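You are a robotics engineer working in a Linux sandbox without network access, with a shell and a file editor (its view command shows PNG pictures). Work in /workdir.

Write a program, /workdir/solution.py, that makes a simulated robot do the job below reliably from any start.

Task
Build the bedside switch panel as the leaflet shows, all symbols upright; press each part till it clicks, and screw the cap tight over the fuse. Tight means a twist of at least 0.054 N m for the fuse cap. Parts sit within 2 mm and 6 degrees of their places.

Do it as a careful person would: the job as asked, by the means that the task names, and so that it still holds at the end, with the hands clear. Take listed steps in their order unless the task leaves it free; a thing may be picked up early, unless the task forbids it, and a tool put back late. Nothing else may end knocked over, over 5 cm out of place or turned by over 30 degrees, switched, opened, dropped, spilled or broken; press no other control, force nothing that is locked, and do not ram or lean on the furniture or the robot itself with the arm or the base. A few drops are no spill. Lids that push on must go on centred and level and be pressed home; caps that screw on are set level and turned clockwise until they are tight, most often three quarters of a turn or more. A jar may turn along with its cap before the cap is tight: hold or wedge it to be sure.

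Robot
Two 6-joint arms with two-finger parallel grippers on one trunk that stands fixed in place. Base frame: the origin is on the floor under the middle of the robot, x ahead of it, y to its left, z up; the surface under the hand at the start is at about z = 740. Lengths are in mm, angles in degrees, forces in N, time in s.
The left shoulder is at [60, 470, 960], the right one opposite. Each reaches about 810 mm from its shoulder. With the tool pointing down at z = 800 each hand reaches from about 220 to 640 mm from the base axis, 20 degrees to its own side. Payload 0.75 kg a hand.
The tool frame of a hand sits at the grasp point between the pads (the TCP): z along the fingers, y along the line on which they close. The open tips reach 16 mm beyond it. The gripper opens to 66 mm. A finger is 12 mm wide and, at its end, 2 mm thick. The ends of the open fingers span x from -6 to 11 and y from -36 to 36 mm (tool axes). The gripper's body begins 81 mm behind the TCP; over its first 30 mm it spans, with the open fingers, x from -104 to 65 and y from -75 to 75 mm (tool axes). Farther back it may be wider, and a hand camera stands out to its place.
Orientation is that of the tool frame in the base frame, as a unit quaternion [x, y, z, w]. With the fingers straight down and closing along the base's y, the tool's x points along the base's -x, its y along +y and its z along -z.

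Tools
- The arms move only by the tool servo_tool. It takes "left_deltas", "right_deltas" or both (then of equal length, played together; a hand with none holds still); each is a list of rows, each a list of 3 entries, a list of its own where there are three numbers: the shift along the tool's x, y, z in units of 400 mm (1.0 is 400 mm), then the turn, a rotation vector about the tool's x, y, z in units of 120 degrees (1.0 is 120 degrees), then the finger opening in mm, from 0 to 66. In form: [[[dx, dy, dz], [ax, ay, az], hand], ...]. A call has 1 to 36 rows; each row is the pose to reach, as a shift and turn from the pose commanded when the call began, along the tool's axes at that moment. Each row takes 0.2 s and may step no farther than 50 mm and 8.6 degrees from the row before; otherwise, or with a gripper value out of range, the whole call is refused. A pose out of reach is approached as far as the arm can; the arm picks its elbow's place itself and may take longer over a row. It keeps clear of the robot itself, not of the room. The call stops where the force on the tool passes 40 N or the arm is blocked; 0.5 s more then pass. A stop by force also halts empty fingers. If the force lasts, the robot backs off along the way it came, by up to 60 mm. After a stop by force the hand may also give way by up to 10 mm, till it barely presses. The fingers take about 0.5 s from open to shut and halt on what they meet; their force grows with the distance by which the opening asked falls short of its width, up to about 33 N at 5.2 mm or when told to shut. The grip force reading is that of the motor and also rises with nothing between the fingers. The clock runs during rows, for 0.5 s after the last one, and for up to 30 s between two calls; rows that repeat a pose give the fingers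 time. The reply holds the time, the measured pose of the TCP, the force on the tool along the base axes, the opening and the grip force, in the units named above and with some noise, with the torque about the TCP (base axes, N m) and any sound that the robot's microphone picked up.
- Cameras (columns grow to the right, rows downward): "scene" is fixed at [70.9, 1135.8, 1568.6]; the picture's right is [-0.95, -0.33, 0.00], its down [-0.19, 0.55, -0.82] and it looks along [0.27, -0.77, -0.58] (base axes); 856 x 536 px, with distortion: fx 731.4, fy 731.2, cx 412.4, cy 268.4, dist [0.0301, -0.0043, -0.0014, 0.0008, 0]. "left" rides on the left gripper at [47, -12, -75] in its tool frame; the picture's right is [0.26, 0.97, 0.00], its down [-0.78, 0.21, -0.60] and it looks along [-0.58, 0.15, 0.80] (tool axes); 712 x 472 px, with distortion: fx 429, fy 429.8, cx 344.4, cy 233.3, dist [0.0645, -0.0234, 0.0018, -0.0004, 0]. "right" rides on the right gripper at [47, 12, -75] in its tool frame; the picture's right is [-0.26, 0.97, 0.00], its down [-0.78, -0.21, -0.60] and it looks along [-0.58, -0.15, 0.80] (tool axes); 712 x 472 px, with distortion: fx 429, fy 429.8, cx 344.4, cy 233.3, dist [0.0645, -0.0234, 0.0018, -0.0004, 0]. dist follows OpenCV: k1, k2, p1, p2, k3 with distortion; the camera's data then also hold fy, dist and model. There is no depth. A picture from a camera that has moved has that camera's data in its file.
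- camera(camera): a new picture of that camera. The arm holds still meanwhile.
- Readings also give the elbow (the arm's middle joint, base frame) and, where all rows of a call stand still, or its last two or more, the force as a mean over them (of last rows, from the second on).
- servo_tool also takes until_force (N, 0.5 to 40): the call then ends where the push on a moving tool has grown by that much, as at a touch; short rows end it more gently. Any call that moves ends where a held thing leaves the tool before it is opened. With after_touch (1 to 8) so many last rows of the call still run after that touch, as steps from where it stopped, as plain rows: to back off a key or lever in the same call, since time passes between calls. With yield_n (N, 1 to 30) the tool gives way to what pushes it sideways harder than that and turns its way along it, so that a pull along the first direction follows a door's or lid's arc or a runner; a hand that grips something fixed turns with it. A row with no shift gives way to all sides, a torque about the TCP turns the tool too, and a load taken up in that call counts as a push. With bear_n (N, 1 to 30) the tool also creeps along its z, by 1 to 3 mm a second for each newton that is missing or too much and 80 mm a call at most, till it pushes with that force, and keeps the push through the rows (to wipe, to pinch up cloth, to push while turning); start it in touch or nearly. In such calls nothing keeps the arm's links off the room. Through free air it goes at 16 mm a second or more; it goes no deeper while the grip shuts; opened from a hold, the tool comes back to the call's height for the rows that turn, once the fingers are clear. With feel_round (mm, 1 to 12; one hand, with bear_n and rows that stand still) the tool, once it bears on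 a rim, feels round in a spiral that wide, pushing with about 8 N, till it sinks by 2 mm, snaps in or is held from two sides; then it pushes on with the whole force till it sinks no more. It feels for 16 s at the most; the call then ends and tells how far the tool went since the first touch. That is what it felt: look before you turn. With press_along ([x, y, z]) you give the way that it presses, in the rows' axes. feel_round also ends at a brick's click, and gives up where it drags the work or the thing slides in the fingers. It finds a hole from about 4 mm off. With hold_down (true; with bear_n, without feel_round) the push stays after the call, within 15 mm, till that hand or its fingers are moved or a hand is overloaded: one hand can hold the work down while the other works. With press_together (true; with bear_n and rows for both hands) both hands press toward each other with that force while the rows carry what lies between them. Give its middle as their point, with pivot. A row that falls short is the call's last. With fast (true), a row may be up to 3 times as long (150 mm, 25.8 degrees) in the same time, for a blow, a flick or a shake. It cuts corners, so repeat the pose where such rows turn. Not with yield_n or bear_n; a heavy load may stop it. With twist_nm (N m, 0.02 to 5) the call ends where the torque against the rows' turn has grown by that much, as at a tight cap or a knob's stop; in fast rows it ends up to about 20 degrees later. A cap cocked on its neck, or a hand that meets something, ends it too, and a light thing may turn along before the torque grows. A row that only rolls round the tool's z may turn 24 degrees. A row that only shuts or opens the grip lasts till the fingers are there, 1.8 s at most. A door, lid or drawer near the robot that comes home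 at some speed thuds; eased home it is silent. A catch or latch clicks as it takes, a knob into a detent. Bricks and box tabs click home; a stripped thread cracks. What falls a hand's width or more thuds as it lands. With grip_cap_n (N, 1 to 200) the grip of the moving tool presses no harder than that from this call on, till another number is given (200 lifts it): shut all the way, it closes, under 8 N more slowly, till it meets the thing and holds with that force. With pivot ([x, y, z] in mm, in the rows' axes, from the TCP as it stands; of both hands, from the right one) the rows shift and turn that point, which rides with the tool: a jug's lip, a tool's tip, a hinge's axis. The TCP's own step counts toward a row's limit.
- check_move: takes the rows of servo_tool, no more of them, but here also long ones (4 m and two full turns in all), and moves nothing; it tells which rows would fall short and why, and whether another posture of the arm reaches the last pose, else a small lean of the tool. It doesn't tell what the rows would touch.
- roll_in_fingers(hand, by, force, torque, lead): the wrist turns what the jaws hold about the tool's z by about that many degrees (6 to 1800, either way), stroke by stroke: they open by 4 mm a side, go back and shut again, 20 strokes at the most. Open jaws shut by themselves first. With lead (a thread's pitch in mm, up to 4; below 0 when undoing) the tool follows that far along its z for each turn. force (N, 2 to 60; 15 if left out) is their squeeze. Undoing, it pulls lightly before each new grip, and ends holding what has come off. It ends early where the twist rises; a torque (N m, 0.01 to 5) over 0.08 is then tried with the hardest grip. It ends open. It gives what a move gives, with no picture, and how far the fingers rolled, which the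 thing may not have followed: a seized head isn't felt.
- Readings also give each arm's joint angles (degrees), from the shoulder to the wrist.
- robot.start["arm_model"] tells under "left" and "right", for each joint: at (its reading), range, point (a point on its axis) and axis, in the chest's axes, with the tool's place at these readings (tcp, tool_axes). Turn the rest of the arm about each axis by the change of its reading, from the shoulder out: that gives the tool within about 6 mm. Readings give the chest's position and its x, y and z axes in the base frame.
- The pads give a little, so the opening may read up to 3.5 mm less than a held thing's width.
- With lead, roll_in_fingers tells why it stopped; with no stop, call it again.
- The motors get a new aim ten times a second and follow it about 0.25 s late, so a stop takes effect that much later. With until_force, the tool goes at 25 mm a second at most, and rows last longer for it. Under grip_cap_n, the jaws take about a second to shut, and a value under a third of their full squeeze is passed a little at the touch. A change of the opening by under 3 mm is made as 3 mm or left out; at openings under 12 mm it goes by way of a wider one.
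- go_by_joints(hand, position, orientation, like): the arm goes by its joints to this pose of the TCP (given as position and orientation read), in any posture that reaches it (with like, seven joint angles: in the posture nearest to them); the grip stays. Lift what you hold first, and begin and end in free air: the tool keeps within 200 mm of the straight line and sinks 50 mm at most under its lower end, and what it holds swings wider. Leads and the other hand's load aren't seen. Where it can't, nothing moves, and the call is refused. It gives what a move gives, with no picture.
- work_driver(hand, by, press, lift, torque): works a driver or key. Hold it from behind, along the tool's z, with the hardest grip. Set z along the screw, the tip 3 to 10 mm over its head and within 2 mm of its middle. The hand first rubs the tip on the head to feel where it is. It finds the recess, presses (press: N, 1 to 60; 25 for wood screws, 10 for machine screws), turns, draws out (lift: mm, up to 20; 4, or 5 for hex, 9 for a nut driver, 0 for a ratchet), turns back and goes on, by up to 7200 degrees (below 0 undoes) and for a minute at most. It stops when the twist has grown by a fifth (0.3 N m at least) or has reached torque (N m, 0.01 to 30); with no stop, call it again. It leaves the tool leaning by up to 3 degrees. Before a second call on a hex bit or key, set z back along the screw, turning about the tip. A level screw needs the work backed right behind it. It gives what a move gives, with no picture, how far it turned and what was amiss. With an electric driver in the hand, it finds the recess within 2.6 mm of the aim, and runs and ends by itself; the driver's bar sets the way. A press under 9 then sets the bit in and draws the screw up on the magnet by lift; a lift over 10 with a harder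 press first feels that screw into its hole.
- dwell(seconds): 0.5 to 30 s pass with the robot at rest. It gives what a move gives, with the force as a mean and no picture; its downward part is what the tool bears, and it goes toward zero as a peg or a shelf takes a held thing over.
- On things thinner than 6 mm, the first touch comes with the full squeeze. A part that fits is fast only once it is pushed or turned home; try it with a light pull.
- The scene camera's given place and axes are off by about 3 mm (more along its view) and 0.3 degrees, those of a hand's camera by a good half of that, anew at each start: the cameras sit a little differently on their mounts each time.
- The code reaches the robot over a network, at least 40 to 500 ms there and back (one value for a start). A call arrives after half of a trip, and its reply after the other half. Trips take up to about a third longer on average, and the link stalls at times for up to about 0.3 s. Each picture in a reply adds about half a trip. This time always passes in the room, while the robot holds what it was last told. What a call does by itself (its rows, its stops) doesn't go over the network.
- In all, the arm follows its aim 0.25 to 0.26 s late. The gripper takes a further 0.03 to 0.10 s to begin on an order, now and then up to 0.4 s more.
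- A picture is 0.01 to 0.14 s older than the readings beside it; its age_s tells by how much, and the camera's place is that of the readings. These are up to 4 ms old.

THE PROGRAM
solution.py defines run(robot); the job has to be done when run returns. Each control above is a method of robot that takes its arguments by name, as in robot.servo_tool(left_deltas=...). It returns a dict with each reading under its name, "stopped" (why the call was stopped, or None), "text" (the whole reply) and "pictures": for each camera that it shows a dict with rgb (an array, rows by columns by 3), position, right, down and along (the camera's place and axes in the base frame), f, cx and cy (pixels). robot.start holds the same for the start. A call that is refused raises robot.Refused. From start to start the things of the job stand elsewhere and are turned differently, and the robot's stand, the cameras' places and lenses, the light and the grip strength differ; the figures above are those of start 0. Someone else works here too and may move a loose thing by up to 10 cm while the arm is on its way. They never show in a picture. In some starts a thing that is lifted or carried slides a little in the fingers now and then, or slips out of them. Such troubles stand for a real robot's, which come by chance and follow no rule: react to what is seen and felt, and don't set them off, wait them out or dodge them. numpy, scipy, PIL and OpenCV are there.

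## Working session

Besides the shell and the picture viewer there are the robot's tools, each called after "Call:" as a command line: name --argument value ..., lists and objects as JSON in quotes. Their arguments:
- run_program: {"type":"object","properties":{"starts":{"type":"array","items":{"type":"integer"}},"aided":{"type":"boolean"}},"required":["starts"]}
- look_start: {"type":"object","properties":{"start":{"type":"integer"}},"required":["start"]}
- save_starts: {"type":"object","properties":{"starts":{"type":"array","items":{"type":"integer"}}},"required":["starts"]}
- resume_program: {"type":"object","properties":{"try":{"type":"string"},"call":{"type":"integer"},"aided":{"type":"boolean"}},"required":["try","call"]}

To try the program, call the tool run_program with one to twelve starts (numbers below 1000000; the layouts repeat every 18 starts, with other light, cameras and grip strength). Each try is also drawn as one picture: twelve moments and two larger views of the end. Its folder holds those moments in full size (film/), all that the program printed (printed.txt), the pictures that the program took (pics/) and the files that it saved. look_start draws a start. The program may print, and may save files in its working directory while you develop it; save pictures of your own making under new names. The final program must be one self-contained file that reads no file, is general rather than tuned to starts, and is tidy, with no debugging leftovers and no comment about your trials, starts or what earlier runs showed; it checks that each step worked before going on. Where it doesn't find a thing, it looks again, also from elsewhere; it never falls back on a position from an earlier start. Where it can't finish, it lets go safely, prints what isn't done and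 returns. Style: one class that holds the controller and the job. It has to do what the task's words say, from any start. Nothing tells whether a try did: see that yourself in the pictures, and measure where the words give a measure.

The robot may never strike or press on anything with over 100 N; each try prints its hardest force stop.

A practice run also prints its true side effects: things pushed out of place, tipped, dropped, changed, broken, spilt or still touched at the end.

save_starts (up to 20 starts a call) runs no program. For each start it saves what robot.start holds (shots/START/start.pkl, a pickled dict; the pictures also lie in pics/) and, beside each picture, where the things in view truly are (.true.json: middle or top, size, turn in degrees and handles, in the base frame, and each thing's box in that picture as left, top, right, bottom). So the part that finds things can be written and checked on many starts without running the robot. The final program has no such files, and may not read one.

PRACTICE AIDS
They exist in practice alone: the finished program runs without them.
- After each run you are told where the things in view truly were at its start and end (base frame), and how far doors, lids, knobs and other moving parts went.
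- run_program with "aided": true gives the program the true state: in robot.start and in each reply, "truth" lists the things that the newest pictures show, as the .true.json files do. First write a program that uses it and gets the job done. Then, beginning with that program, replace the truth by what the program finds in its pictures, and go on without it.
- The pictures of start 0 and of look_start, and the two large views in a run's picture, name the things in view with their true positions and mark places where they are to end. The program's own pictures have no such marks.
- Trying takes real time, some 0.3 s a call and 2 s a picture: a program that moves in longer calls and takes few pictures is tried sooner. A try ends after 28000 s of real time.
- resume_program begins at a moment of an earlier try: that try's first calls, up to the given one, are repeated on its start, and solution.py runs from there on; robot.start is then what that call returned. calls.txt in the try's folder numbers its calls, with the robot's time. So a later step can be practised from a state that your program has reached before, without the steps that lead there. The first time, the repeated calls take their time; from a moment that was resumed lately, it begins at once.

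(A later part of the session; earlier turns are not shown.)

```bash
cd /workdir && cat src/l_job.py
```

```text
    # ------------------------------------------------------------ fitting the parts

    def see_panel(self, pictures, part, strict=True):
        """Takes the panel's pose from pictures in which a part hides some of it. False if too little shows."""
        fit = self.fit(self.panel, pictures, NEAR, others=[part], reach=7)
        shown = fit.count >= 60 and fit.share >= 0.5
        if strict and fit.count >= 60 and not shown:
            self.panel.checked = False
            raise Setback('the panel is not as it was')
        self.seen = fit.pose if shown else self.panel.pose
        self.panel.pose = shift(*self.seen[:2, 3], TABLE) @ turn('z', heading(self.seen))
        return shown

    def peek(self, hand, picture):
        """Looks at the panel from aside, past a held part that hides it in a picture, and comes back."""
        held, start = self.arms[hand].held, self.tool(hand)
        moves = np.array([shift(*move) for move in product(range(-120, 121, 60), range(-120, 121, 60), (30, 70))])
        moves = np.vstack([moves[np.isfinite(self.effort(hand, moves @ start))], shift(z=20)[None]])
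        shown = [len(self.seen_edges(picture, move @ self.camera(picture), self.panel, self.panel.pose,
                                     [Record(shape=held.shape, pose=move @ held.pose)])) for move in moves]
        self.travel(hand, moves[np.argmax(np.minimum(shown, 150) - norm(moves[:, :3, 3], axis=1) / 4)] @ start)
        self.see_panel([self.snap(hand)], held)
        self.travel(hand, start)

    def choose_seat(self, hand):
        """The pose on the panel that suits the arm best for the held part; for the cap, one that leaves it a turn."""
        arm = self.arms[hand]
        seats = self.seats(arm.held, np.eye(4))
        poses = self.panel.pose @ seats @ arm.grip
        q = self.angles(hand, poses)
        way = abs(q[:, 5] - 120 * SIDE[hand]) / 50 if arm.held.kind == 'cap' else abs(q - arm.q).sum(-1) / 1000
        cost = np.nan_to_num(self.effort(hand, poses) + way, nan=np.inf, posinf=np.inf)
        if not np.isfinite(cost.min()):
            raise Setback('its seat is out of reach')
        return seats[cost.argmin()]

    def sink(self, hand, tool):
        """Lowers the held part gently to a pose, wiggling it if it catches. False if it stays above."""
        self.slide(hand, tool, step=1.5, push=0)
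        for down, across in WIGGLES.get(self.arms[hand].held.kind, WIGGLES['module']):
            above = self.miss(hand, tool)[2]
            if above > 2.7 and down > 3:
                self.wiggle(hand, tool, down, across)
            elif above > 2.7:
                self.wiggle(hand, shift(z=above - 0.5) @ tool, down, across)
                self.slide(hand, tool, step=1.5, push=0)
        return self.miss(hand, tool)[2] <= 2.7

    def enter(self, hand, seat):
        """Lowers the held part into its seat, anew if it catches, and presses it in if the grip is fit for that.
        Gives the tool's pose for the seat."""
        arm, snaps = self.arms[hand], self.snaps
        kind, taken = arm.held.kind, arm.grip
        hover, stages, depths = STAGES.get(kind, STAGES['module'])
        firm = kind not in ('cover', 'fuse', 'cap') and norm(taken[:2, 3]) < 50
        self.travel(hand, shift(z=hover) @ self.panel.pose @ seat @ taken)
        inward = unit((shoulder(hand) - centre(arm.held)) * [1, 1, 0])
        for count, (near, aside) in enumerate(AIMS[:None if kind in ROUND else 8]):
            picture = self.check_hold(hand, None if count % 3 == 2 else taken)
            if arm.grip[2, 2] > -0.55:
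                raise Setback('it has turned too far in the fingers')
            if not self.see_panel([picture], arm.held):
                self.peek(hand, picture)
            tool = self.seen @ seat @ arm.grip
            aim = shift(*(near * inward + aside * np.cross(Z, inward))) @ tool
            if all(self.settle(hand, shift(z=height) @ aim, 0.6, 3, step=4) and self.miss(hand, aim)[2] < height + 3
                   for height in stages) and all(self.sink(hand, shift(z=height) @ aim) for height in depths):
                tool = shift(*self.miss(hand, tool)[:2] / 2) @ tool
                if not firm or self.snaps > snaps or self.press(hand, tool, 22) < 5 or self.snaps > snaps:
                    return tool
            self.slide(hand, shift(z=hover - self.miss(hand, aim)[2]) @ self.tool(hand), step=10)
        raise Setback('it does not go in')

    def press(self, hand, tool, limit, rise=5):
        """Presses down toward a pose, harder and harder up to a force, till something clicks. Gives the gap left."""
        arm, snaps = self.arms[hand], self.snaps
        for push in range(2, 60, rise):
            if not self.slide(hand, tool, push=-push * Z, step=4):
                return self.miss(hand, tool)[2]
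            if self.snaps > snaps or not 0.4 * push - 4 < arm.force[2] < limit:
                break
        gap = self.miss(hand, tool)[2]
        self.follow(hand, [arm.q] * 4, push=-np.linspace(0.7 * push, 1, 4)[:, None] * Z)
        return gap

    def point_at(self, hand, point):
        """Brings shut fingers over a point of the panel, if need be the other hand's. Gives the hand and its pose."""
        bearings, leans = (grid.ravel() for grid in np.meshgrid(np.arange(0, 360, 15), (0, -12, 12, 25)))
        for hand, panel in ((hand, self.seen), (self.other(hand), self.panel.pose)):
            poses = shift(z=7 * np.sin(np.radians(abs(leans)))) @ tool_at(apply(panel, point)[0], bearings, leans)
            cost = self.effort(hand, poses) + abs(self.angles(hand, poses) - self.arms[hand].q).sum(-1) / 300
            if np.isfinite(cost).any():
                tool = poses[np.nanargmin(cost + abs(leans) / 20)]
                self.travel(hand, shift(z=26) @ tool, 0)
                self.settle(hand, shift(z=14) @ tool, 1.2, 2, step=7)
                return hand, tool
        raise Setback('that is out of reach')

    def press_on(self, hand, point, limit=40, rise=5, wiggles=(4, 6, 8)):
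        """Presses on a point of the panel, wiggling what stands too high there. Gives the gap left."""
        snaps, (hand, tool) = self.snaps, self.point_at(hand, point)
        self.slide(hand, tool, step=3, push=-2 * Z)
        for across in wiggles:
            if self.miss(hand, tool)[2] > 6:
                self.wiggle(hand, shift(z=5) @ tool, 5, across)
        gap = self.miss(hand, tool)[2]
        if gap <= 6 and self.snaps == snaps:
            gap = self.press(hand, tool, limit, rise)
        self.slide(hand, shift(z=35) @ tool, step=15)
        return gap

    def press_home(self, hand, thing, tries):
        """Presses on a part that stands in its seat till something clicks. False if it stands too high for that."""
        snaps = self.snaps
        for x, rise in ((0, 5), (0, 13), (45, 13), (-45, 13), (0, 22))[:tries]:
            point = apply(thing.seat, np.array([x * (thing.kind in PLATES), 0, top(thing.kind)]))[0]
            if self.snaps == snaps and self.press_on(hand, point, 40, rise, (4, 6, 8) * (thing.kind not in PLATES)) > 6:
                return False
        return True

    def misfit(self, plate, panel):
        """Three points on top of a plate, in the panel's frame, and how far each is from where it belongs."""
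        points = prism([(0, 0), (-50, 0), (50, 0)], top(plate.kind))
        lying, seats = inv(panel) @ plate.pose, self.seats(plate, np.eye(4))
        at = apply(lying, points)
        return at, at - apply(seats[apart(seats, lying)[1].argmin()], points)

    def square_up(self, hand, plate):
        """Looks how a plate lies on the panel and drags it with the fingertips till it has sunk into its seat."""
        plate.fallen = True
        for drags in range(7):
            pictures = self.find_aloft(plate, hand, plate.pose)
            if not pictures:
                break
            self.see_panel(pictures, plate, strict=False)
            at, off = self.misfit(plate, self.seen)
            aside, sunk = norm(off[:, :2], axis=1), off[:, 2].max() < 3.5
            if sunk and aside.max() < 2 + 0.8 * drags:  # little of the base shows under a plate
                return
            if aside.max() > 15:
                break
            k = np.argmax(aside + [0.7, 0, 0])
            way = -self.seen[:3, :3] @ (off[k] * [1, 1, 0])
            finger, tool = self.point_at(hand, at[k])
            self.slide(finger, tool, step=3, push=-3 * Z)
            tool = shift(*way + 2.5 * (not sunk) * unit(way)) @ self.tool(finger)
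            self.slide(finger, tool, step=0.6, push=4 * (unit(way) - Z))
            self.slide(finger, shift(z=35) @ self.tool(finger), step=15)
        raise Setback('it lies askew')

    def loose(self):
        """How many of the fitted parts have not clicked, or have sprung loose again."""
        return sum(part.fitted and part.kind not in ('fuse', 'cap') for part in self.parts) + self.pops - self.snaps

    def secure(self):
        """Presses on the fitted parts in turn, the likeliest first, till none is loose."""
        fitted = [part for part in self.parts if part.fitted]
        for thing in fitted[-1:] + fitted[:1] + fitted[-2:0:-1]:
            above = [part for part in fitted if norm(part.seat[:2, 3] - thing.seat[:2, 3]) < 1][-1]
            if self.loose() > 0 and above.kind != 'fuse':
                self.press_home(self.nearer_hand((self.panel.pose @ thing.seat)[:3, 3]), above, 2)

    def rolls(self, hand, tool, way):
        """Poses in which the tool goes round the cap's neck as far as the wrist can; way 1 is clockwise."""
        neck = (self.panel.pose @ self.part('cap').seat)[:3, 3]
        poses = shift(*neck) @ turn('z', -way * np.arange(6, 300, 6)) @ shift(*-neck) @ tool
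        return poses[np.minimum.accumulate(np.minimum(self.room(hand, poses) + 4,
                                                      150 - abs(self.angles(hand, poses)[:, 5]))
                                           + 20 * (np.arange(len(poses)) < 3)) > 0]

    def take_cap_anew(self, hand, way):
        """Lets go of the cap on its neck, turns the wrist against the way and takes the cap again."""
        cap = self.part('cap')
        self.fingers(hand, 34)
        for stage in ('turn', 'centre'):
            self.see_panel([self.snap(hand)], cap)
            tool = tool_at((self.seen @ cap.seat)[:3, 3] + 8 * Z, heading(self.tool(hand)))
            cap.pose = self.panel.pose @ cap.seat
            self.settle(hand, tool, 0.6, 3, step=5)
            if stage == 'turn':
                self.follow(hand, self.angles(hand, np.vstack([tool[None], self.rolls(hand, tool, -way)])))
        if self.fingers(hand, 0) < 10:
            cap.fallen, cap.checked = True, False
            self.release(hand, 66)
            raise Setback('it is not on its neck')
        return tool

    def turn_cap(self, hand, tool, way, most):
        """Turns the cap on its neck by so many degrees, or till it stands firm against two grips running.
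        Gives the angle."""
        arm, twists, firm = self.arms[hand], [], 0
        for _ in range(12):
            poses, width, begun = self.rolls(hand, tool, way), arm.width, len(twists)
            for k in range(0, len(poses) - 1, 2):
                pair = shift(z=-way * k / 40) @ poses[k:k + 2]
                free = self.follow(hand, self.angles(hand, pair), push=-3 * Z) and arm.width > width - 1.5
                twists.append(way * arm.twist)
                if not free or len(twists) > max(8, begun + 2) and np.mean(twists[-3:]) > np.median(twists) + 0.06:
                    firm += 1
                    break
                if 12 * len(twists) > most:
                    return most
            else:
                firm = 0
            if firm == 2:
                break
            tool = self.take_cap_anew(hand, way)
        return 12 * len(twists)

    def screw(self, hand, tool):
        """Screws the cap, which stands on its neck, tight, and feels whether it has come down."""
        arm = self.arms[hand]
        cap, arm.held = arm.held, None
        angle = self.turn_cap(hand, shift(z=3.8) @ tool, 1, 1500)
        self.release(hand, 30)
        cap.pose = self.panel.pose @ cap.seat
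        if abs(self.press_on(hand, apply(cap.seat, 19 * Z)[0], 5)) > 2.2:
            self.slide(hand, shift(z=-45) @ self.tool(hand), 34, step=6)
            self.turn_cap(hand, self.take_cap_anew(hand, -1), -1, angle % 1500 + 30)
            arm.held, arm.hold, arm.grip = cap, arm.width, inv(shift(z=4) @ cap.pose) @ self.tool(hand)
            raise Setback('it does not take the thread')

    def check_fuse(self, hand):
        """Looks whether the fuse stands in its holder: it is light and grey, its holder yellow and the hole dark."""
        fuse = self.part('fuse')
        fuse.pose = self.panel.pose @ fuse.seat
        for view in ((0, -15), (-30, 10), (30, 20)):
            for picture in self.views(hand, centre(fuse), 150, [view]):
                self.see_panel([picture], fuse)
                pixels = project(picture, self.camera(picture), apply(self.seen @ fuse.seat, prism(circle(1), 20, 25)))
                tone = sample(np.float32(picture.tone), pixels[None])[0]
                if ((tone[:, 1] > -0.25) & (tone[:, 2] > -0.6)).mean() > 0.25:
                    return
        fuse.fallen, fuse.checked = True, False
        raise Setback('it is not in its holder')

    def insert(self, thing, hand):
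        """Fits the held part."""
        arm, snaps = self.arms[hand], self.snaps
        tool = self.enter(hand, self.choose_seat(hand))
        if thing.kind == 'cap':
            self.screw(hand, tool)
        else:
            self.release(hand, arm.width + 9)
        if thing.kind == 'fuse':
            self.check_fuse(hand)
        if self.snaps == snaps and thing.kind not in ('fuse', 'cap'):
            self.finish(thing, hand)
        self.count_in(thing, True)

    def finish(self, thing, hand):
        """Presses home a part that lies at its seat."""
        if thing.kind in PLATES:
            self.square_up(hand, thing)
        self.count_in(thing, True)
        if not self.press_home(hand, thing, 5):
            self.count_in(thing, False)
            raise Setback('it does not go down')

    def count_in(self, thing, fitted):
        """Counts a part that is at its seat as one with the panel, or as loose."""
        thing.pose, thing.fitted, thing.fallen, thing.checked = self.panel.pose @ thing.seat, fitted, not fitted, False
        added = [(colour, apply(part.seat, solid))
                 for part in self.parts if part.fitted for colour, solid in part.shape.solids]
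        self.panel.shape = make_shape(*SHAPES['base'].solids, *added, step=4)

    def install(self, thing):
        """Takes a part from where it lies to its seat, changing the grip on the table as often as need be."""
        if thing.fitted:
            return
        if not self.moored:
            self.bring_base()
        for other in self.parts:
            lost = other.pose is None or other.fallen and not other.checked
            if lost and (other is thing or thing.kind in PLATES and not other.fitted):
                self.relocate(other)
        if thing.kind in PLATES and norm(self.misfit(thing, self.panel.pose)[1][:, :2], axis=1).max() < 12:
            return self.finish(thing, self.nearer_hand(centre(thing)))
        self.unload(thing)
        for _ in range(10):
            plan = self.take(thing, lambda: self.plan(thing))
            if plan.spot is None:
                return self.insert(thing, plan.hand)
            self.put(plan.hand, plan.spot)
        raise Setback('no grip leads to its seat')

    # ------------------------------------------------------------ the job

    def prepare(self):
        """Surveys the table, calibrates both arms on the big parts and finds the small ones."""
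        big = [self.panel, self.part('frame'), self.part('cover')]
        pictures = self.survey('right') + self.survey('left')
        for thing in big:
            found = self.search(thing, pictures, (380, 700, -560, 560))
            if not found:
                raise Setback(f'the {thing.kind} is not to be seen')
            thing.pose = found[0][1]
        self.calibrate_by(pictures, big, rough=True)
        for hand, plate in (('left', big[1]), ('right', big[2])):
            pictures += self.views(hand, centre(plate), 235, ((-75, -10), (-25, 15), (25, -30), (75, -10)))
            pictures += self.views(hand, centre(self.panel), 270, ((0, -10),))
        for _ in range(2):
            good, share = self.calibrate_by(pictures, big)
        if share < 0.75 or min(sum(sighting.hand == hand for sighting in good) for hand in SIDE) < 6:
            raise Setback('the pictures do not agree')
        self.brim = self.find_brim(pictures)
        self.find(self.part('fuse'), pictures, AREA)
        self.share_out(pictures)
        for thing, picture in product(self.parts, pictures):
            if thing.kind in WIDE and thing.pose is not None and not thing.known:
                self.read_face(thing, picture)
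        for thing in self.parts:
            thing.known = thing.checked = False
        for thing in big:
            thing.checked = True
        self.carve(pictures)
        for kind in ('knob', 'cap'):
            self.track_down(self.part(kind), pictures, AREA)
        self.carve(pictures)
        self.keep(good)

    def attempt(self, what, step, *arguments, tries=10):
        """Does a step, starting it again after a setback. False if it never worked."""
        for self.setbacks in range(tries):
            try:
                self.recover()
                step(*arguments)
                return True
            except Exception as setback:
                self.report(what, setback)
        return False

    @staticmethod
    def report(what, setback):
        print(f'{what}: {setback}')

    def recover(self):
        """Makes sure of the panel's place and empties the hands."""
        if self.moored and not self.panel.checked:
            self.relocate(self.panel)
            self.moored = self.part('frame').fitted  # a bare base is pulled back
        for hand, arm in self.arms.items():
            if arm.held:
                self.put_away(hand)
        thing, self.blocked = self.blocked, None
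        if thing and thing.pose is not None:
            self.make_room(thing)

    def retire(self):
        """Takes the hands clear; from there one of them has a last look at the panel."""
        self.park('left')
        pictures = self.views('right', centre(self.panel), 400, [(0, 0)]) if self.panel.checked else []
        if not pictures:
            self.park('right')
        elif self.fit(self.panel, pictures, NEAR, reach=7).share < 0.4:
            print('The panel does not look as it should.')

    def run(self):
        ready = bool(self.sightings) or self.attempt('survey', self.prepare, tries=3)
        ready = ready and (self.moored or self.attempt('base', self.bring_base, tries=12))
        for thing in self.parts:
            loose = self.loose()
            ready = ready and (thing.fitted or self.attempt(thing.kind, self.install, thing))
            if self.loose() > max(loose, 0):
                self.attempt('pressing what is loose', self.secure, tries=2)
        self.moored = False
        self.attempt('clearing the hands', self.retire, tries=3)
        left = [thing.kind for thing in self.parts if not thing.fitted]
        if left:
            print('Not fitted: ' + ', '.join(left))
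        if self.loose() > 0:
            print('A part has not clicked home.')
        elif not left:
            print('The panel is built.')


def run(robot):
    PanelBuilder(robot).run()
```

```bash
cd /workdir && cat src/h_search.py && cat devwrap.py && cat s1.py
```

```text
    # ------------------------------------------------------------ finding things by their colours

    def flatten(self, picture, image, xs, ys, height):
        """An image that belongs to a picture, as it falls on a level grid."""
        grid = np.array([[0, xs[1] - xs[0], xs[0]], [ys[1] - ys[0], 0, ys[0]], [0, 0, TABLE + height], [0, 0, 1]])
        return cv2.warpPerspective(image, picture.lens @ inv(self.camera(picture))[:3] @ grid, (len(ys), len(xs)),
                                   flags=cv2.INTER_LINEAR | cv2.WARP_INVERSE_MAP)

    def covered(self, picture, things):
        """Mask of the pixels that these things cover."""
        mask, camera = np.zeros_like(picture.mask), self.camera(picture)
        for thing in things:
            corners = apply(thing.pose, thing.shape.corners)
            if apply(inv(camera), corners)[:, 2].min() > 10:
                cv2.fillConvexPoly(mask, cv2.convexHull(np.int32(project(picture, camera, corners))), 1)
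        return mask

    def search(self, thing, pictures, region, others=(), odd=False, yaws=None, aloft=False):
        """Likely poses of a part in a region (x from, x to, y from, y to) as (score, pose), best first.
        odd: it may have fallen; aloft: it lies on the panel."""
        kind, shape = thing.kind, thing.shape
        step = np.clip(shape.radius / 10, 1.2, 4)
        half = int((shape.radius + 10) / step)
        span = np.arange(-half, half + 1) * step
        xs, ys = (np.arange(low + span[0], high - span[0], step) for low, high in (region[:2], region[2:]))
        pictures = [p for p in pictures if self.flatten(p, p.mask, xs[::4], ys[::4], 0).any()]
        masks = [p.mask * (1 - self.covered(p, [o for o in others if o.kind not in FLOORS])) for p in pictures]
        floors = [self.covered(p, [o for o in others if o.kind in FLOORS]) for p in pictures]

        @cache
        def layer(colour, height):
            total, seen = np.full((2, len(xs), len(ys)), 0.01, np.float32) * np.float32([0.3, 1])[:, None, None]
            for picture, mask, floor in zip(pictures, masks, floors):
                likes = picture.likes(colour)
                if colour == 'mat' and floor.any():
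                    likes = np.maximum(likes, floor * np.max([picture.likes(c) for c in ('gold', 'wood', 'slate')], 0))
                likes = self.flatten(picture, mask * likes, xs, ys, height)
                if ys[-1] > self.brim:
                    pale = self.flatten(picture, mask * picture.likes('pale'), xs, ys, height) * (ys > self.brim)
                    likes = np.maximum(likes, pale) if colour == 'mat' else likes * (1 - pale)
                total += likes
                seen += self.flatten(picture, mask, xs, ys, height)
            return total / seen

        def share(group, angle):
            spin = cv2.getRotationMatrix2D((half, half), float(angle), 1)
            return sum(cv2.filter2D(image, -1, cv2.warpAffine(np.float32(spots), spin, spots.shape))
                       for spots, image in group)[half:-half, half:-half]

        found = []
        lifts = (20, 45, 58, 68) if aloft else (0, 10) if kind in ROUND or odd and kind in MODULES else (0,)
        for rest, lift in product(rests(thing, odd), lifts):
            heights, solids = top_view(shape, rest, span, span)
            colours, levels = np.array([colour for colour, _ in shape.solids])[solids], np.round(heights / 5) * 5 + lift
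            ring = abs(ndimage.distance_transform_edt(heights < 0) * step - 6) < 3.5
            around = 1 - layer(colours[heights == heights.max()][0], levels.max()) if aloft \
                else np.maximum(layer('mat', lift), layer('mat', levels.max()))
            groups = [[(ring / ring.sum(), around)]]
            for colour in set(colours[heights > 0]):
                own = (colours == colour) & (heights > 0)
                spots = [own & (levels == level) for level in set(levels[own])]
                spots = [spot for spot in spots if spot.sum() > 0.15 * own.sum()]
                groups.append([(spot / np.sum(spots), layer(colour, levels[spot][0])) for spot in spots])
            angles = np.arange(0, 360, 4 if shape.radius > 50 else 10) if yaws is None else yaws
            angles = angles[:1] if kind in ROUND and rest[2, 2] > 0.99 else angles
            scores = np.array([np.prod([share(group, angle) + 0.15 for group in groups], 0) for angle in angles])
            best = scores.max(0) ** (1 / len(groups)) - 0.15
            least = 0.55 if kind == 'cap' else 0.65 if kind == 'fuse' and not aloft else 0.33
            peaks = (best > least) & (best == ndimage.maximum_filter(best, half))
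            for i, j in zip(*np.nonzero(peaks)):
                place = shift(xs[half + i], ys[half + j], TABLE + lift) @ turn('z', angles[scores[:, i, j].argmax()])
                trial = Record(shape=shape, pose=place @ rest)
                under = np.array([[*place[:2, 3], TABLE + 7]])
                gap = min((-depth_in(o.shape.planes, apply(inv(o.pose), under))[0] for o in others if o.kind in FLOORS),
                          default=99)
                borne = aloft or gap < (4 if lift else 14 if 0.5 < rest[2, 2] < 0.9 else np.inf)
                if borne and not any(overlap(trial, o) for o in others if o.shape.radius > shape.radius / 2):
                    found.append((best[i, j], trial.pose))
        return sorted(found, key=lambda item: -item[0])

    def others(self, thing, pose=None):
        """The other loose things whose places are known; with a pose, only those near it."""
        return [other for other in self.things if other is not thing and other.pose is not None and not other.fitted
                and (thing is not self.block or other.kind != 'fuse')
                and (pose is None or norm(centre(other) - pose[:3, 3]) < 40 + thing.shape.radius + other.shape.radius)]

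    def ribs(self, pose, pictures):
        """From -1 to 1: how the knob's look speaks for a pose. Its side is striped lengthwise; its ends are plain."""
        lying, votes = abs(pose[2, 2]) < 0.5, []
        angles = np.arctan2(pose[2, 1], pose[2, 0]) + np.linspace(-1, 1, 25) * (0.6 if lying else np.pi)
        rings = [(11, 4), (11, 7), (11, 10)] if lying else [(radius, 15 * (pose[2, 2] > 0)) for radius in (6, 7, 8)]
        points = np.array([prism(radius * np.c_[np.cos(angles), np.sin(angles)], z) for radius, z in rings])
        for picture in pictures:
            pixels = project(picture, self.camera(picture), apply(pose, points))
            if shows(picture, pixels.reshape(-1, 2)).all():
                light = np.log(sample(picture.rgb, pixels).mean(-1) + 6)
                stripes, rest = np.diff(light.mean(0)).std(), np.diff(light - light.mean(0)).std()
                votes.append(np.clip((stripes - 2 * rest) / 0.04 if lying else 0.6 - stripes / 0.12, -1, 1))
        return np.mean(votes) if votes else 0.0

    def fit_near(self, thing, pictures, pose):
        """Fits a lying thing near a pose; a big one, whose parallel edges can mislead, from several beginnings."""
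        others = self.others(thing, pose)
        best = self.fit(thing, pictures, FLAT, pose, others, reach=6)
        for x, y, yaw in sorted(product((0, -9, 9), (0, -9, 9), (0, -6, 6)), key=norm)[1:]:
            if best.share > 0.8 or thing.shape.radius < 50 or len(pictures) > 3:
                break
            fit = self.fit(thing, pictures, FLAT, pose @ shift(x, y) @ turn('z', yaw), others, reach=7)
            best = max(best, fit, key=lambda fit: fit.share * min(fit.count, 100))
        if thing.kind == 'knob':
            best.share += 0.2 * self.ribs(best.pose, pictures)
        return best

    def trials(self, thing, pictures, region, odd=False, slack=0.0):
        """Poses that colours and edges speak for, as (merit, pose), best first; slack lets in poorer ones."""
        trials = []
        for score, pose in self.search(thing, pictures, region, self.others(thing), odd)[:20]:
            if trials and max(merit for merit, _ in trials) > 2 * score + 1.7 + slack:
                break
            fit = self.fit_near(thing, pictures, pose)
            if fit.count > 10 and fit.share > min(0.45 - slack / 8, 1.2 - score):
                trials.append((2 * score + 2 * fit.share * fit.count / (fit.count + 30), fit.pose))
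        return sorted(trials, key=lambda trial: -trial[0])

    def find(self, thing, pictures, region, odd=False):
        """Gives a thing its likeliest pose in a region. False if none is good enough."""
        if thing.kind == 'fuse' and not thing.fallen:
            return self.find(self.block, pictures, np.add(region, (-50, 50, -50, 50))) and self.find_fuse(pictures)
        trials = self.trials(thing, pictures, region, odd)
        if not trials:
            return False
        last, thing.pose = thing.pose, trials[0][1]
        if thing.known and last is not None:
            twins = thing.pose @ symmetries(thing)
            probes = [[0, 0], [0 if thing.kind in ROUND else 20, 0], [0, 20], [1, 1]]
            gaps = norm((twins - last) @ probes, axis=1).max(1)
            thing.pose, thing.known = twins[gaps.argmin()], gaps.min() < 8
        else:
            thing.known = False
        return True

    def share_out(self, pictures):
        """Finds all the modules that are not yet fitted, each at a place of its own."""
        things = [thing for thing in self.parts if thing.kind in MODULES and not thing.fitted]
        for thing in things:
            thing.pose, thing.known, thing.checked = None, False, False
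        trials = [(merit, row, pose) for row, thing in enumerate(things)
                  for merit, pose in self.trials(thing, pictures, AREA, thing.fallen, 0.6)]
        places, poses, merits = [], {}, np.zeros((len(things), len(trials)))
        for merit, row, pose in sorted(trials, key=lambda trial: -trial[0]):
            places.append(apply(pose, things[row].shape.middle)[0])
            column = (norm(np.subtract(places, places[-1]), axis=1) < 27).argmax()
            if not merits[row, column]:
                merits[row, column], poses[row, column] = merit, pose
        for row, column in zip(*linear_sum_assignment(merits, maximize=True)):
            things[row].pose = poses.get((row, column))

    def find_fuse(self, pictures):
        """Tells at which end of its block the fuse stands."""
        fuse = self.part('fuse')
        fit = max((self.fit(fuse, pictures, FLAT * [0.03, 0.03, 1, 1, 1, 0.001], self.block.pose @ shift(0, y, 4),
                            [self.block], reach=3) for y in (-44, 44)), key=lambda fit: fit.share * (fit.count > 10))
        if fit.share > 0.22:
            fuse.pose = fit.pose
        return fit.share > 0.22

    def stand_out(self, kind, pose, picture, others):
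        """How well the marks of a kind of part show where they would be at a pose; None if that place is hidden."""
        (way, size, places), camera, tone = MARKS[kind], self.camera(picture), np.float32(picture.tone)
        places, colour = np.array(places), SHAPES[kind].solids[-1][0]
        spot = box(np.linspace(-5, 5, 11), np.linspace(-3, 3, 9), [0]) if way is PATTERN \
            else prism([*circle(0.45 * size), *circle(0.85 * size)], 0)
        face = prism([*circle(5.5), *circle(7.5)], 0) if kind in ROUND \
            else box(np.linspace(-7, 7, 5), np.linspace(-18, 18, 13), places[:1, 2])
        face, marks = apply(pose, face), apply(pose, np.vstack(places[:, None] + spot))
        facing = unit(camera[:3, 3] - pose[:3, 3]) @ pose[:3, 2] * (-1 if kind in ROUND else 1)
        hidden = any(hides(other, marks, camera[:3, 3]).any() or hides(other, face, camera[:3, 3]).mean() > 0.3
                     for other in others)
        face, marks = project(picture, camera, face), project(picture, camera, marks)
        if facing < 0.4 or hidden or not shows(picture, marks).all():
            return None
        plain, marks = np.median(sample(tone, face[None])[0, shows(picture, face)], 0), sample(tone, marks[None])[0]
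        if likeness(np.r_[plain[:2], TONES[colour][3]], colour) < 0.03:
            return 0.0
        if way is PATTERN:
            return 3 * norm(marks - (spot + Z) @ np.linalg.lstsq(spot + Z, marks, rcond=None)[0], axis=1).mean()
        return (marks.mean(0) - plain) @ way

    def read_face(self, thing, picture):
        """Tells by its marks which part a thing is and which way round it lies. False if they don't show.
        A reading that goes against an earlier one has to be borne out by another."""
        alike = next(group for group in (NARROW, WIDE, [thing.kind]) if thing.kind in group)
        flips, others = symmetries(thing), [other for other in self.others(thing, thing.pose) if other.kind in SMALL]
        twins = sorted((part for part in self.parts if part.kind in alike and not part.fitted or part is thing),
                       key=lambda part: (part is not thing, part.known))
        readings = [(self.stand_out(twin.kind, pose, picture, others), twin, pose)
                    for twin, pose in product(twins, thing.pose @ flips)]
        readings = [reading for reading in readings if reading[0] is not None]
        if not readings:
            return False
        value, twin, pose = max(readings, key=lambda reading: reading[0])
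        if thing.kind in ROUND:
            thing.pose, thing.known = pose if value > 0.2 else pose @ flips[1], True
        elif value > max(0.2, 2 * max((v for v, t, p in readings if t is twin and p is not pose), default=np.inf)):
            sure = not (thing.known or twin.known) or twin is thing and apart(pose, thing.pose)[1] < 1
            thing.pose, thing.known, thing.checked = twin.pose, twin.known and sure, twin.checked
            twin.pose, twin.known, twin.checked = pose, sure, True
        else:
            return False
        return True

"development wrapper: logging, truth comparison, checkpoints"
import sys,os,pickle,time,copy,traceback
sys.path.insert(0,'/workdir')
np.set_printoptions(suppress=True,linewidth=220,formatter={'float':'{:.1f}'.format})
NAME={'switch panel base':'base','grid frame':'frame','cover plate':'cover','fuse block':'block','light switch':'light','lamp switch':'lamp','cooling switch':'cooling','privacy switch':'privacy','housekeeping switch':'housekeeping','charger module':'charger','socket module':'socket','fuse holder':'holder','fan regulator':'regulator','regulator knob':'knob','fuse cap':'cap','fuse':'fuse'}
SLIDES=4
class Stop(Exception): pass
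class Spy:
    def __init__(s,robot): s.r=robot; s.start=robot.start; s.n=0; s.truth=None; s.wait=0; s.Refused=robot.Refused
    def __getattr__(s,name):
        def call(**k):
            s.n+=1; t=time.time(); r=getattr(s.r,name)(**k); s.wait+=time.time()-t
            if name=='camera': s.truth=r.get('truth'); s.shot=r['pictures'][k['camera']]
            if r.get('stopped'): LOG('   STOPPED',r['stopped'][:150])
            for l in r['text'].split('\n'):
                if l.startswith('heard') or 'out of reach' in l: LOG('   ',l[:160])
            return r
        return call
FLOG=open('log.txt','w')
def LOG(*a): print('#%d'%SPY.n,*a,file=FLOG,flush=True)
def tp(p): return '%s y%.1f t%.1f'%(p[:3,3]-[0,0,740],heading(p) if abs(p[2,2])>.5 else np.degrees(np.arctan2(-p[1,2],-p[0,2])),np.degrees(np.arccos(np.clip(p[2,2],-1,1)))) if p is not None else None
def small(t): return Record(**{k:v for k,v in vars(t).items() if k!='shape'})
class Dev(PanelBuilder):
    def save(s,tag):
        if getattr(s,'saved',None)==SPY.n and tag!='end': return
        s.saved=SPY.n
        pickle.dump({k:v for k,v in vars(s).items() if k not in('robot',)},open('ck_%d.pkl'%SPY.n,'wb')); LOG('====',tag,'real %.0f sim %.0f'%(time.time()-T0,s.reply['time_s']))
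    def snap(s,hand):
        p=super().snap(hand); p.n=SPY.n; sh=SPY.shot
        os.makedirs('d',exist_ok=True); cv2.imwrite('d/%04d.png'%SPY.n,sh['rgb'][...,::-1])
        pickle.dump(dict(hand=hand,shot={k:v for k,v in sh.items() if k!='rgb'},arms=copy.deepcopy({h:Record(**{k:(v if k!='held' else v and [t is v for t in s.things].index(True)) for k,v in vars(a).items()}) for h,a in s.arms.items()}),things=[small(t) for t in s.things],truth=SPY.truth),open('d/%04d.pkl'%SPY.n,'wb'))
        return p
    def tr(s,t):
        if not SPY.truth or t.pose is None: return ''
        l=[x for x in SPY.truth if x['name'] in NAME]
        if not l: return ''
        x=min(l,key=lambda x:norm(x['centre']-centre(t))+10*(NAME[x['name']]!=t.kind)); return '| true %s d=%s y%d t%d z%s'%(NAME[x['name']],centre(t)-x['centre'],x['yaw'],x['tilt'],x['foot_top_z'][0])
    def fit_near(s,*a,**k):
        f=super().fit_near(*a,**k); s.fits=getattr(s,'fits',[])+[f]; return f
    def plan_drag(s):
        p=super().plan_drag(); LOG('  drag',p.hand,p.grip[:3,3],'->',tp(p.spot[-1])); return p
    def fit(s,*a,**k):
        s.lastfit=f=super().fit(*a,**k); s.topfit=max(getattr(s,'topfit',f),f,key=lambda f:f.share); return f
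    def calibrate_by(s,pictures,things,rough=False):
        r=super().calibrate_by(pictures,things,rough); LOG('calibrate',len(r[0]),'share %.2f'%r[1],[tp(t.pose) for t in things]); return r
    def find(s,t,pictures,region,odd=False):
        r=super().find(t,pictures,region,odd); LOG('  find',t.kind,r,tp(t.pose)); return r
    def observe(s,t,pictures):
        b=t.pose; s.fits=[]; r=super().observe(t,pictures); s.lastfit=max(s.fits,key=lambda f:f.share) if s.fits else s.lastfit; LOG('  observe',t.kind,r,'%.2f/%d'%(s.lastfit.share,s.lastfit.count),tp(t.pose),'known' if t.known else '','moved %.1f %.1f'%apart(b,t.pose) if t.pose is not None else '',s.tr(t)); return r
    def plan(s,t,aside=()):
        t0=time.time(); p=super().plan(t,aside); LOG('  plan',t.kind,p.hand,'lean %.0f'%np.degrees(np.arccos(np.clip(-(t.pose@p.grip)[2,2],-1,1))),'q',s.angles(p.hand,t.pose@p.grip).round(),'->',tp(p.spot),'%.1fs'%(time.time()-t0)); return p
    def strays(s,hand):
        r=super().strays(hand); LOG('  strays',r); return r
    def plan_nudge(s,t):
        r=super().plan_nudge(t); LOG('  nudge',t.kind,r[0],tp(r[1]),tp(r[2])); return r
    def hindrance(s,t):
        r=super().hindrance(t); LOG('  hindrance of',t.kind,r and r.kind); return r
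    def choose_berth(s):
        b=super().choose_berth(); LOG('berth',tp(b)); return b
    def check_hold(s,hand,*k):
        a=s.arms[hand]; g=a.grip; s.topfit=Record(share=-1); p=super().check_hold(hand,*k); s.lastfit=s.topfit; LOG('  hold',a.held.kind,'w',a.width,'%.2f/%d'%(s.lastfit.share,s.lastfit.count),to_vector(inv(g)@a.grip),s.tr(a.held)); return p
    def see_panel(s,picture,part,**k):
        b=s.panel.pose
        try: return super().see_panel(picture,part,**k)
        finally: LOG('  aim','%.2f/%d'%(s.lastfit.share,s.lastfit.count),'panel moved',to_vector(inv(b)@s.lastfit.pose))
    def find_aloft(s,t,hand,guess):
        t0=time.time(); r=super().find_aloft(t,hand,guess); LOG('  aloft',t.kind,bool(r),'%.2f/%d'%(s.lastfit.share,s.lastfit.count),'off',to_vector(inv(s.panel.pose@t.seat)@t.pose) if r else '',s.tr(t)); return r
    def fingers(s,hand,*a,**k):
        r=super().fingers(hand,*a,**k)
        if SLIDES>4: LOG('    fingers',r)
        return r
    def wiggle(s,hand,pose,down,across):
        r=super().wiggle(hand,pose,down,across); LOG('    wiggle',across,'miss',s.miss(hand,pose),'F',s.arms[hand].force); return r
    def press_on(s,hand,point,*a):
        r=super().press_on(hand,point,*a); LOG('   press_on',point,'gap %.1f'%r,s.snaps,s.pops); return r
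    def turn_cap(s,hand,*a):
        s.save('turn cap'); s.tw=[]; r=super().turn_cap(hand,*a); LOG('   turned',r,' '.join('%d'%round(100*x) for x in s.tw)); s.tw=None; return r
    def take_cap_anew(s,hand,way):
        w=s.arms[hand].width; tw,s.tw=getattr(s,'tw',None),None; r=super().take_cap_anew(hand,way); s.tw=tw
        LOG('   regrip w %.1f -> %.1f q6 %.0f'%(w,s.arms[hand].width,s.arms[hand].q[5]),s.tr(s.part('cap'))); return r
    def follow(s,hand,*a,**k):
        r=super().follow(hand,*a,**k)
        if getattr(s,'tw',None) is not None: s.tw.append(s.arms[hand].twist)
        return r
    def check_fuse(s,hand):
        try: super().check_fuse(hand)
        finally: LOG('  check fuse',s.tr(s.part('fuse')))
    def insert(s,t,hand):
        s.save('insert '+t.kind); return super().insert(t,hand)
    def retire(s):
        super().retire(); LOG('FINAL',verdict(SPY.truth),'%.2f'%s.lastfit.share)
    def slide(s,hand,pose,*a,**k):
        r=super().slide(hand,pose,*a,**k); arm=s.arms[hand]
        if k.get('step',25)<=SLIDES: LOG('    slide push',norm(k.get('push',0)),'miss',((s.tool(hand)-pose)@[0,0,TIP,1])[:3],'F',arm.force,'w',arm.width)
        return r
    def attempt(s,what,step,*a,**k):
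        s.save(what)
        if what==STOP_AT: raise Stop()
        return super().attempt(what,step,*a,**k)
    def take(s,t,choose):
        s.save('take '+t.kind); return super().take(t,choose)
    def report(s,what,setback):
        LOG('!! SETBACK',traceback.format_exc().split('\n')[-2]); s.nset=getattr(s,'nset',0)+1; print(what,setback)
        if isinstance(setback,Stop): raise setback
        if not isinstance(setback,Setback): LOG(traceback.format_exc()[-900:])
        if s.nset>MAX_SETBACKS: raise Stop()
def verdict(truth):
    if not truth: return ''
    b=[x for x in truth if x['name']=='switch panel base']
    if not b: return 'no base'
    P=shift(*b[0]['centre'][:2],TABLE)@turn('z',b[0]['yaw']); out=[]
    for k,seat in LEAFLET:
        c=apply(P@seat,SHAPES[k].middle)[0]; l=[x for x in truth if NAME.get(x['name'])==k]
        if not l: out.append(k+' unseen'); continue
        x=min(l,key=lambda x:norm(x['centre']-c)); d=x['centre']-c; dy=wrap(x['yaw']-b[0]['yaw'])
        if norm(d[:2])>2.5 or abs(d[2])>1.3 or x['tilt']>3 or (k not in ROUND+('cover',) and abs(dy)>4): out.append('%s %s %d'%(k,d,dy))
    return out
def refresh(J):
    seats={id(t):s for t,(k,s) in zip(J.parts,LEAFLET)}
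    for t in J.things[1:]: t.shape=SHAPES[t.kind]; t.seat=seats.get(id(t))
def run(robot):
    global SPY,T0
    SPY=Spy(robot); T0=time.time(); COV=set(); M=sys.monitoring; FN=PanelBuilder.run.__code__.co_filename
    def hit(code,line):
        if code.co_filename==FN: COV.add(line)
        return M.DISABLE
    M.use_tool_id(1,'cov'); M.register_callback(1,M.events.LINE,hit); M.set_events(1,M.events.LINE)
    if RESUME:
        J=Dev.__new__(Dev); vars(J).update(pickle.load(open('/workdir/runs/'+RESUME,'rb'))); J.robot=SPY; SPY.n=int(RESUME.split('_')[-1][:-4]); J.brim=getattr(J,'brim',250); [vars(a).setdefault(k,[]) for a in J.arms.values() for k in('barred','missed')]; J.pops=getattr(J,'pops',0); J.snaps=getattr(J,'snaps',sum(p.fitted and p.kind not in('fuse','cap') for p in J.parts)); J.blocked=getattr(J,'blocked',None); J.setbacks=J.nset=0; [setattr(a,'errors',np.insert(a.errors,10,[0,0])) for a in J.arms.values() if len(a.errors)==16]; refresh(J); J.carve([])
    else: J=Dev(SPY)
    try:
        if SCRIPT: SCRIPT(J)
        else: J.run()
    except Stop: print('stopped')
    except Exception: LOG('CRASH',traceback.format_exc()[-1500:]); print('CRASH')
    finally:
        import resource; pickle.dump(COV,open('cov.pkl','wb')); J.save('end'); LOG('cpu %.0f rss %d'%(time.process_time(),resource.getrusage(0).ru_maxrss/1000)); J.save('end')
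REAL=Dev.insert
def dropping(s,t,h):
    xy,z=s.drop; a=s.arms[h]; seat=s.choose_seat(h).copy(); seat[:3,3]=[*xy,z]
    s.travel(h,s.panel.pose@seat@a.grip); t.pose=s.tool(h)@inv(a.grip); a.held=None; t.fallen,t.checked=True,False
    s.fingers(h,66); s.fingers(h,66); s.snap(h); LOG('#### DROPPED',t.kind,s.drop,[x for x in SPY.truth if NAME.get(x['name'])==t.kind])
def drops(J,kind,L):
    t=[p for p in J.parts if p.kind==kind and not p.fitted][0]; Dev.insert=dropping
    for J.drop in L:
        J.nset=0
        if not J.attempt(kind,J.install,t,tries=6): LOG('#### FAILED'); raise Stop()
    Dev.insert=REAL; J.nset=0
    if not J.attempt(kind,J.install,t,tries=6): LOG('#### FAILED'); raise Stop()
def SCRIPT(J):
    t=J.part('fuse'); h=[h for h,a in J.arms.items() if a.held][0]; t.pose=J.tool(h)@inv(J.arms[h].grip)
    J.drop=((150,0),40); dropping(J,t,h)
    drops(J,'fuse',[((20,0),90)])
    drops(J,'cap',[((56,-35),90),((0,0),85)])
    drops(J,'knob',[((45,35),90),((-20,-20),85)])
    J.retire()
```

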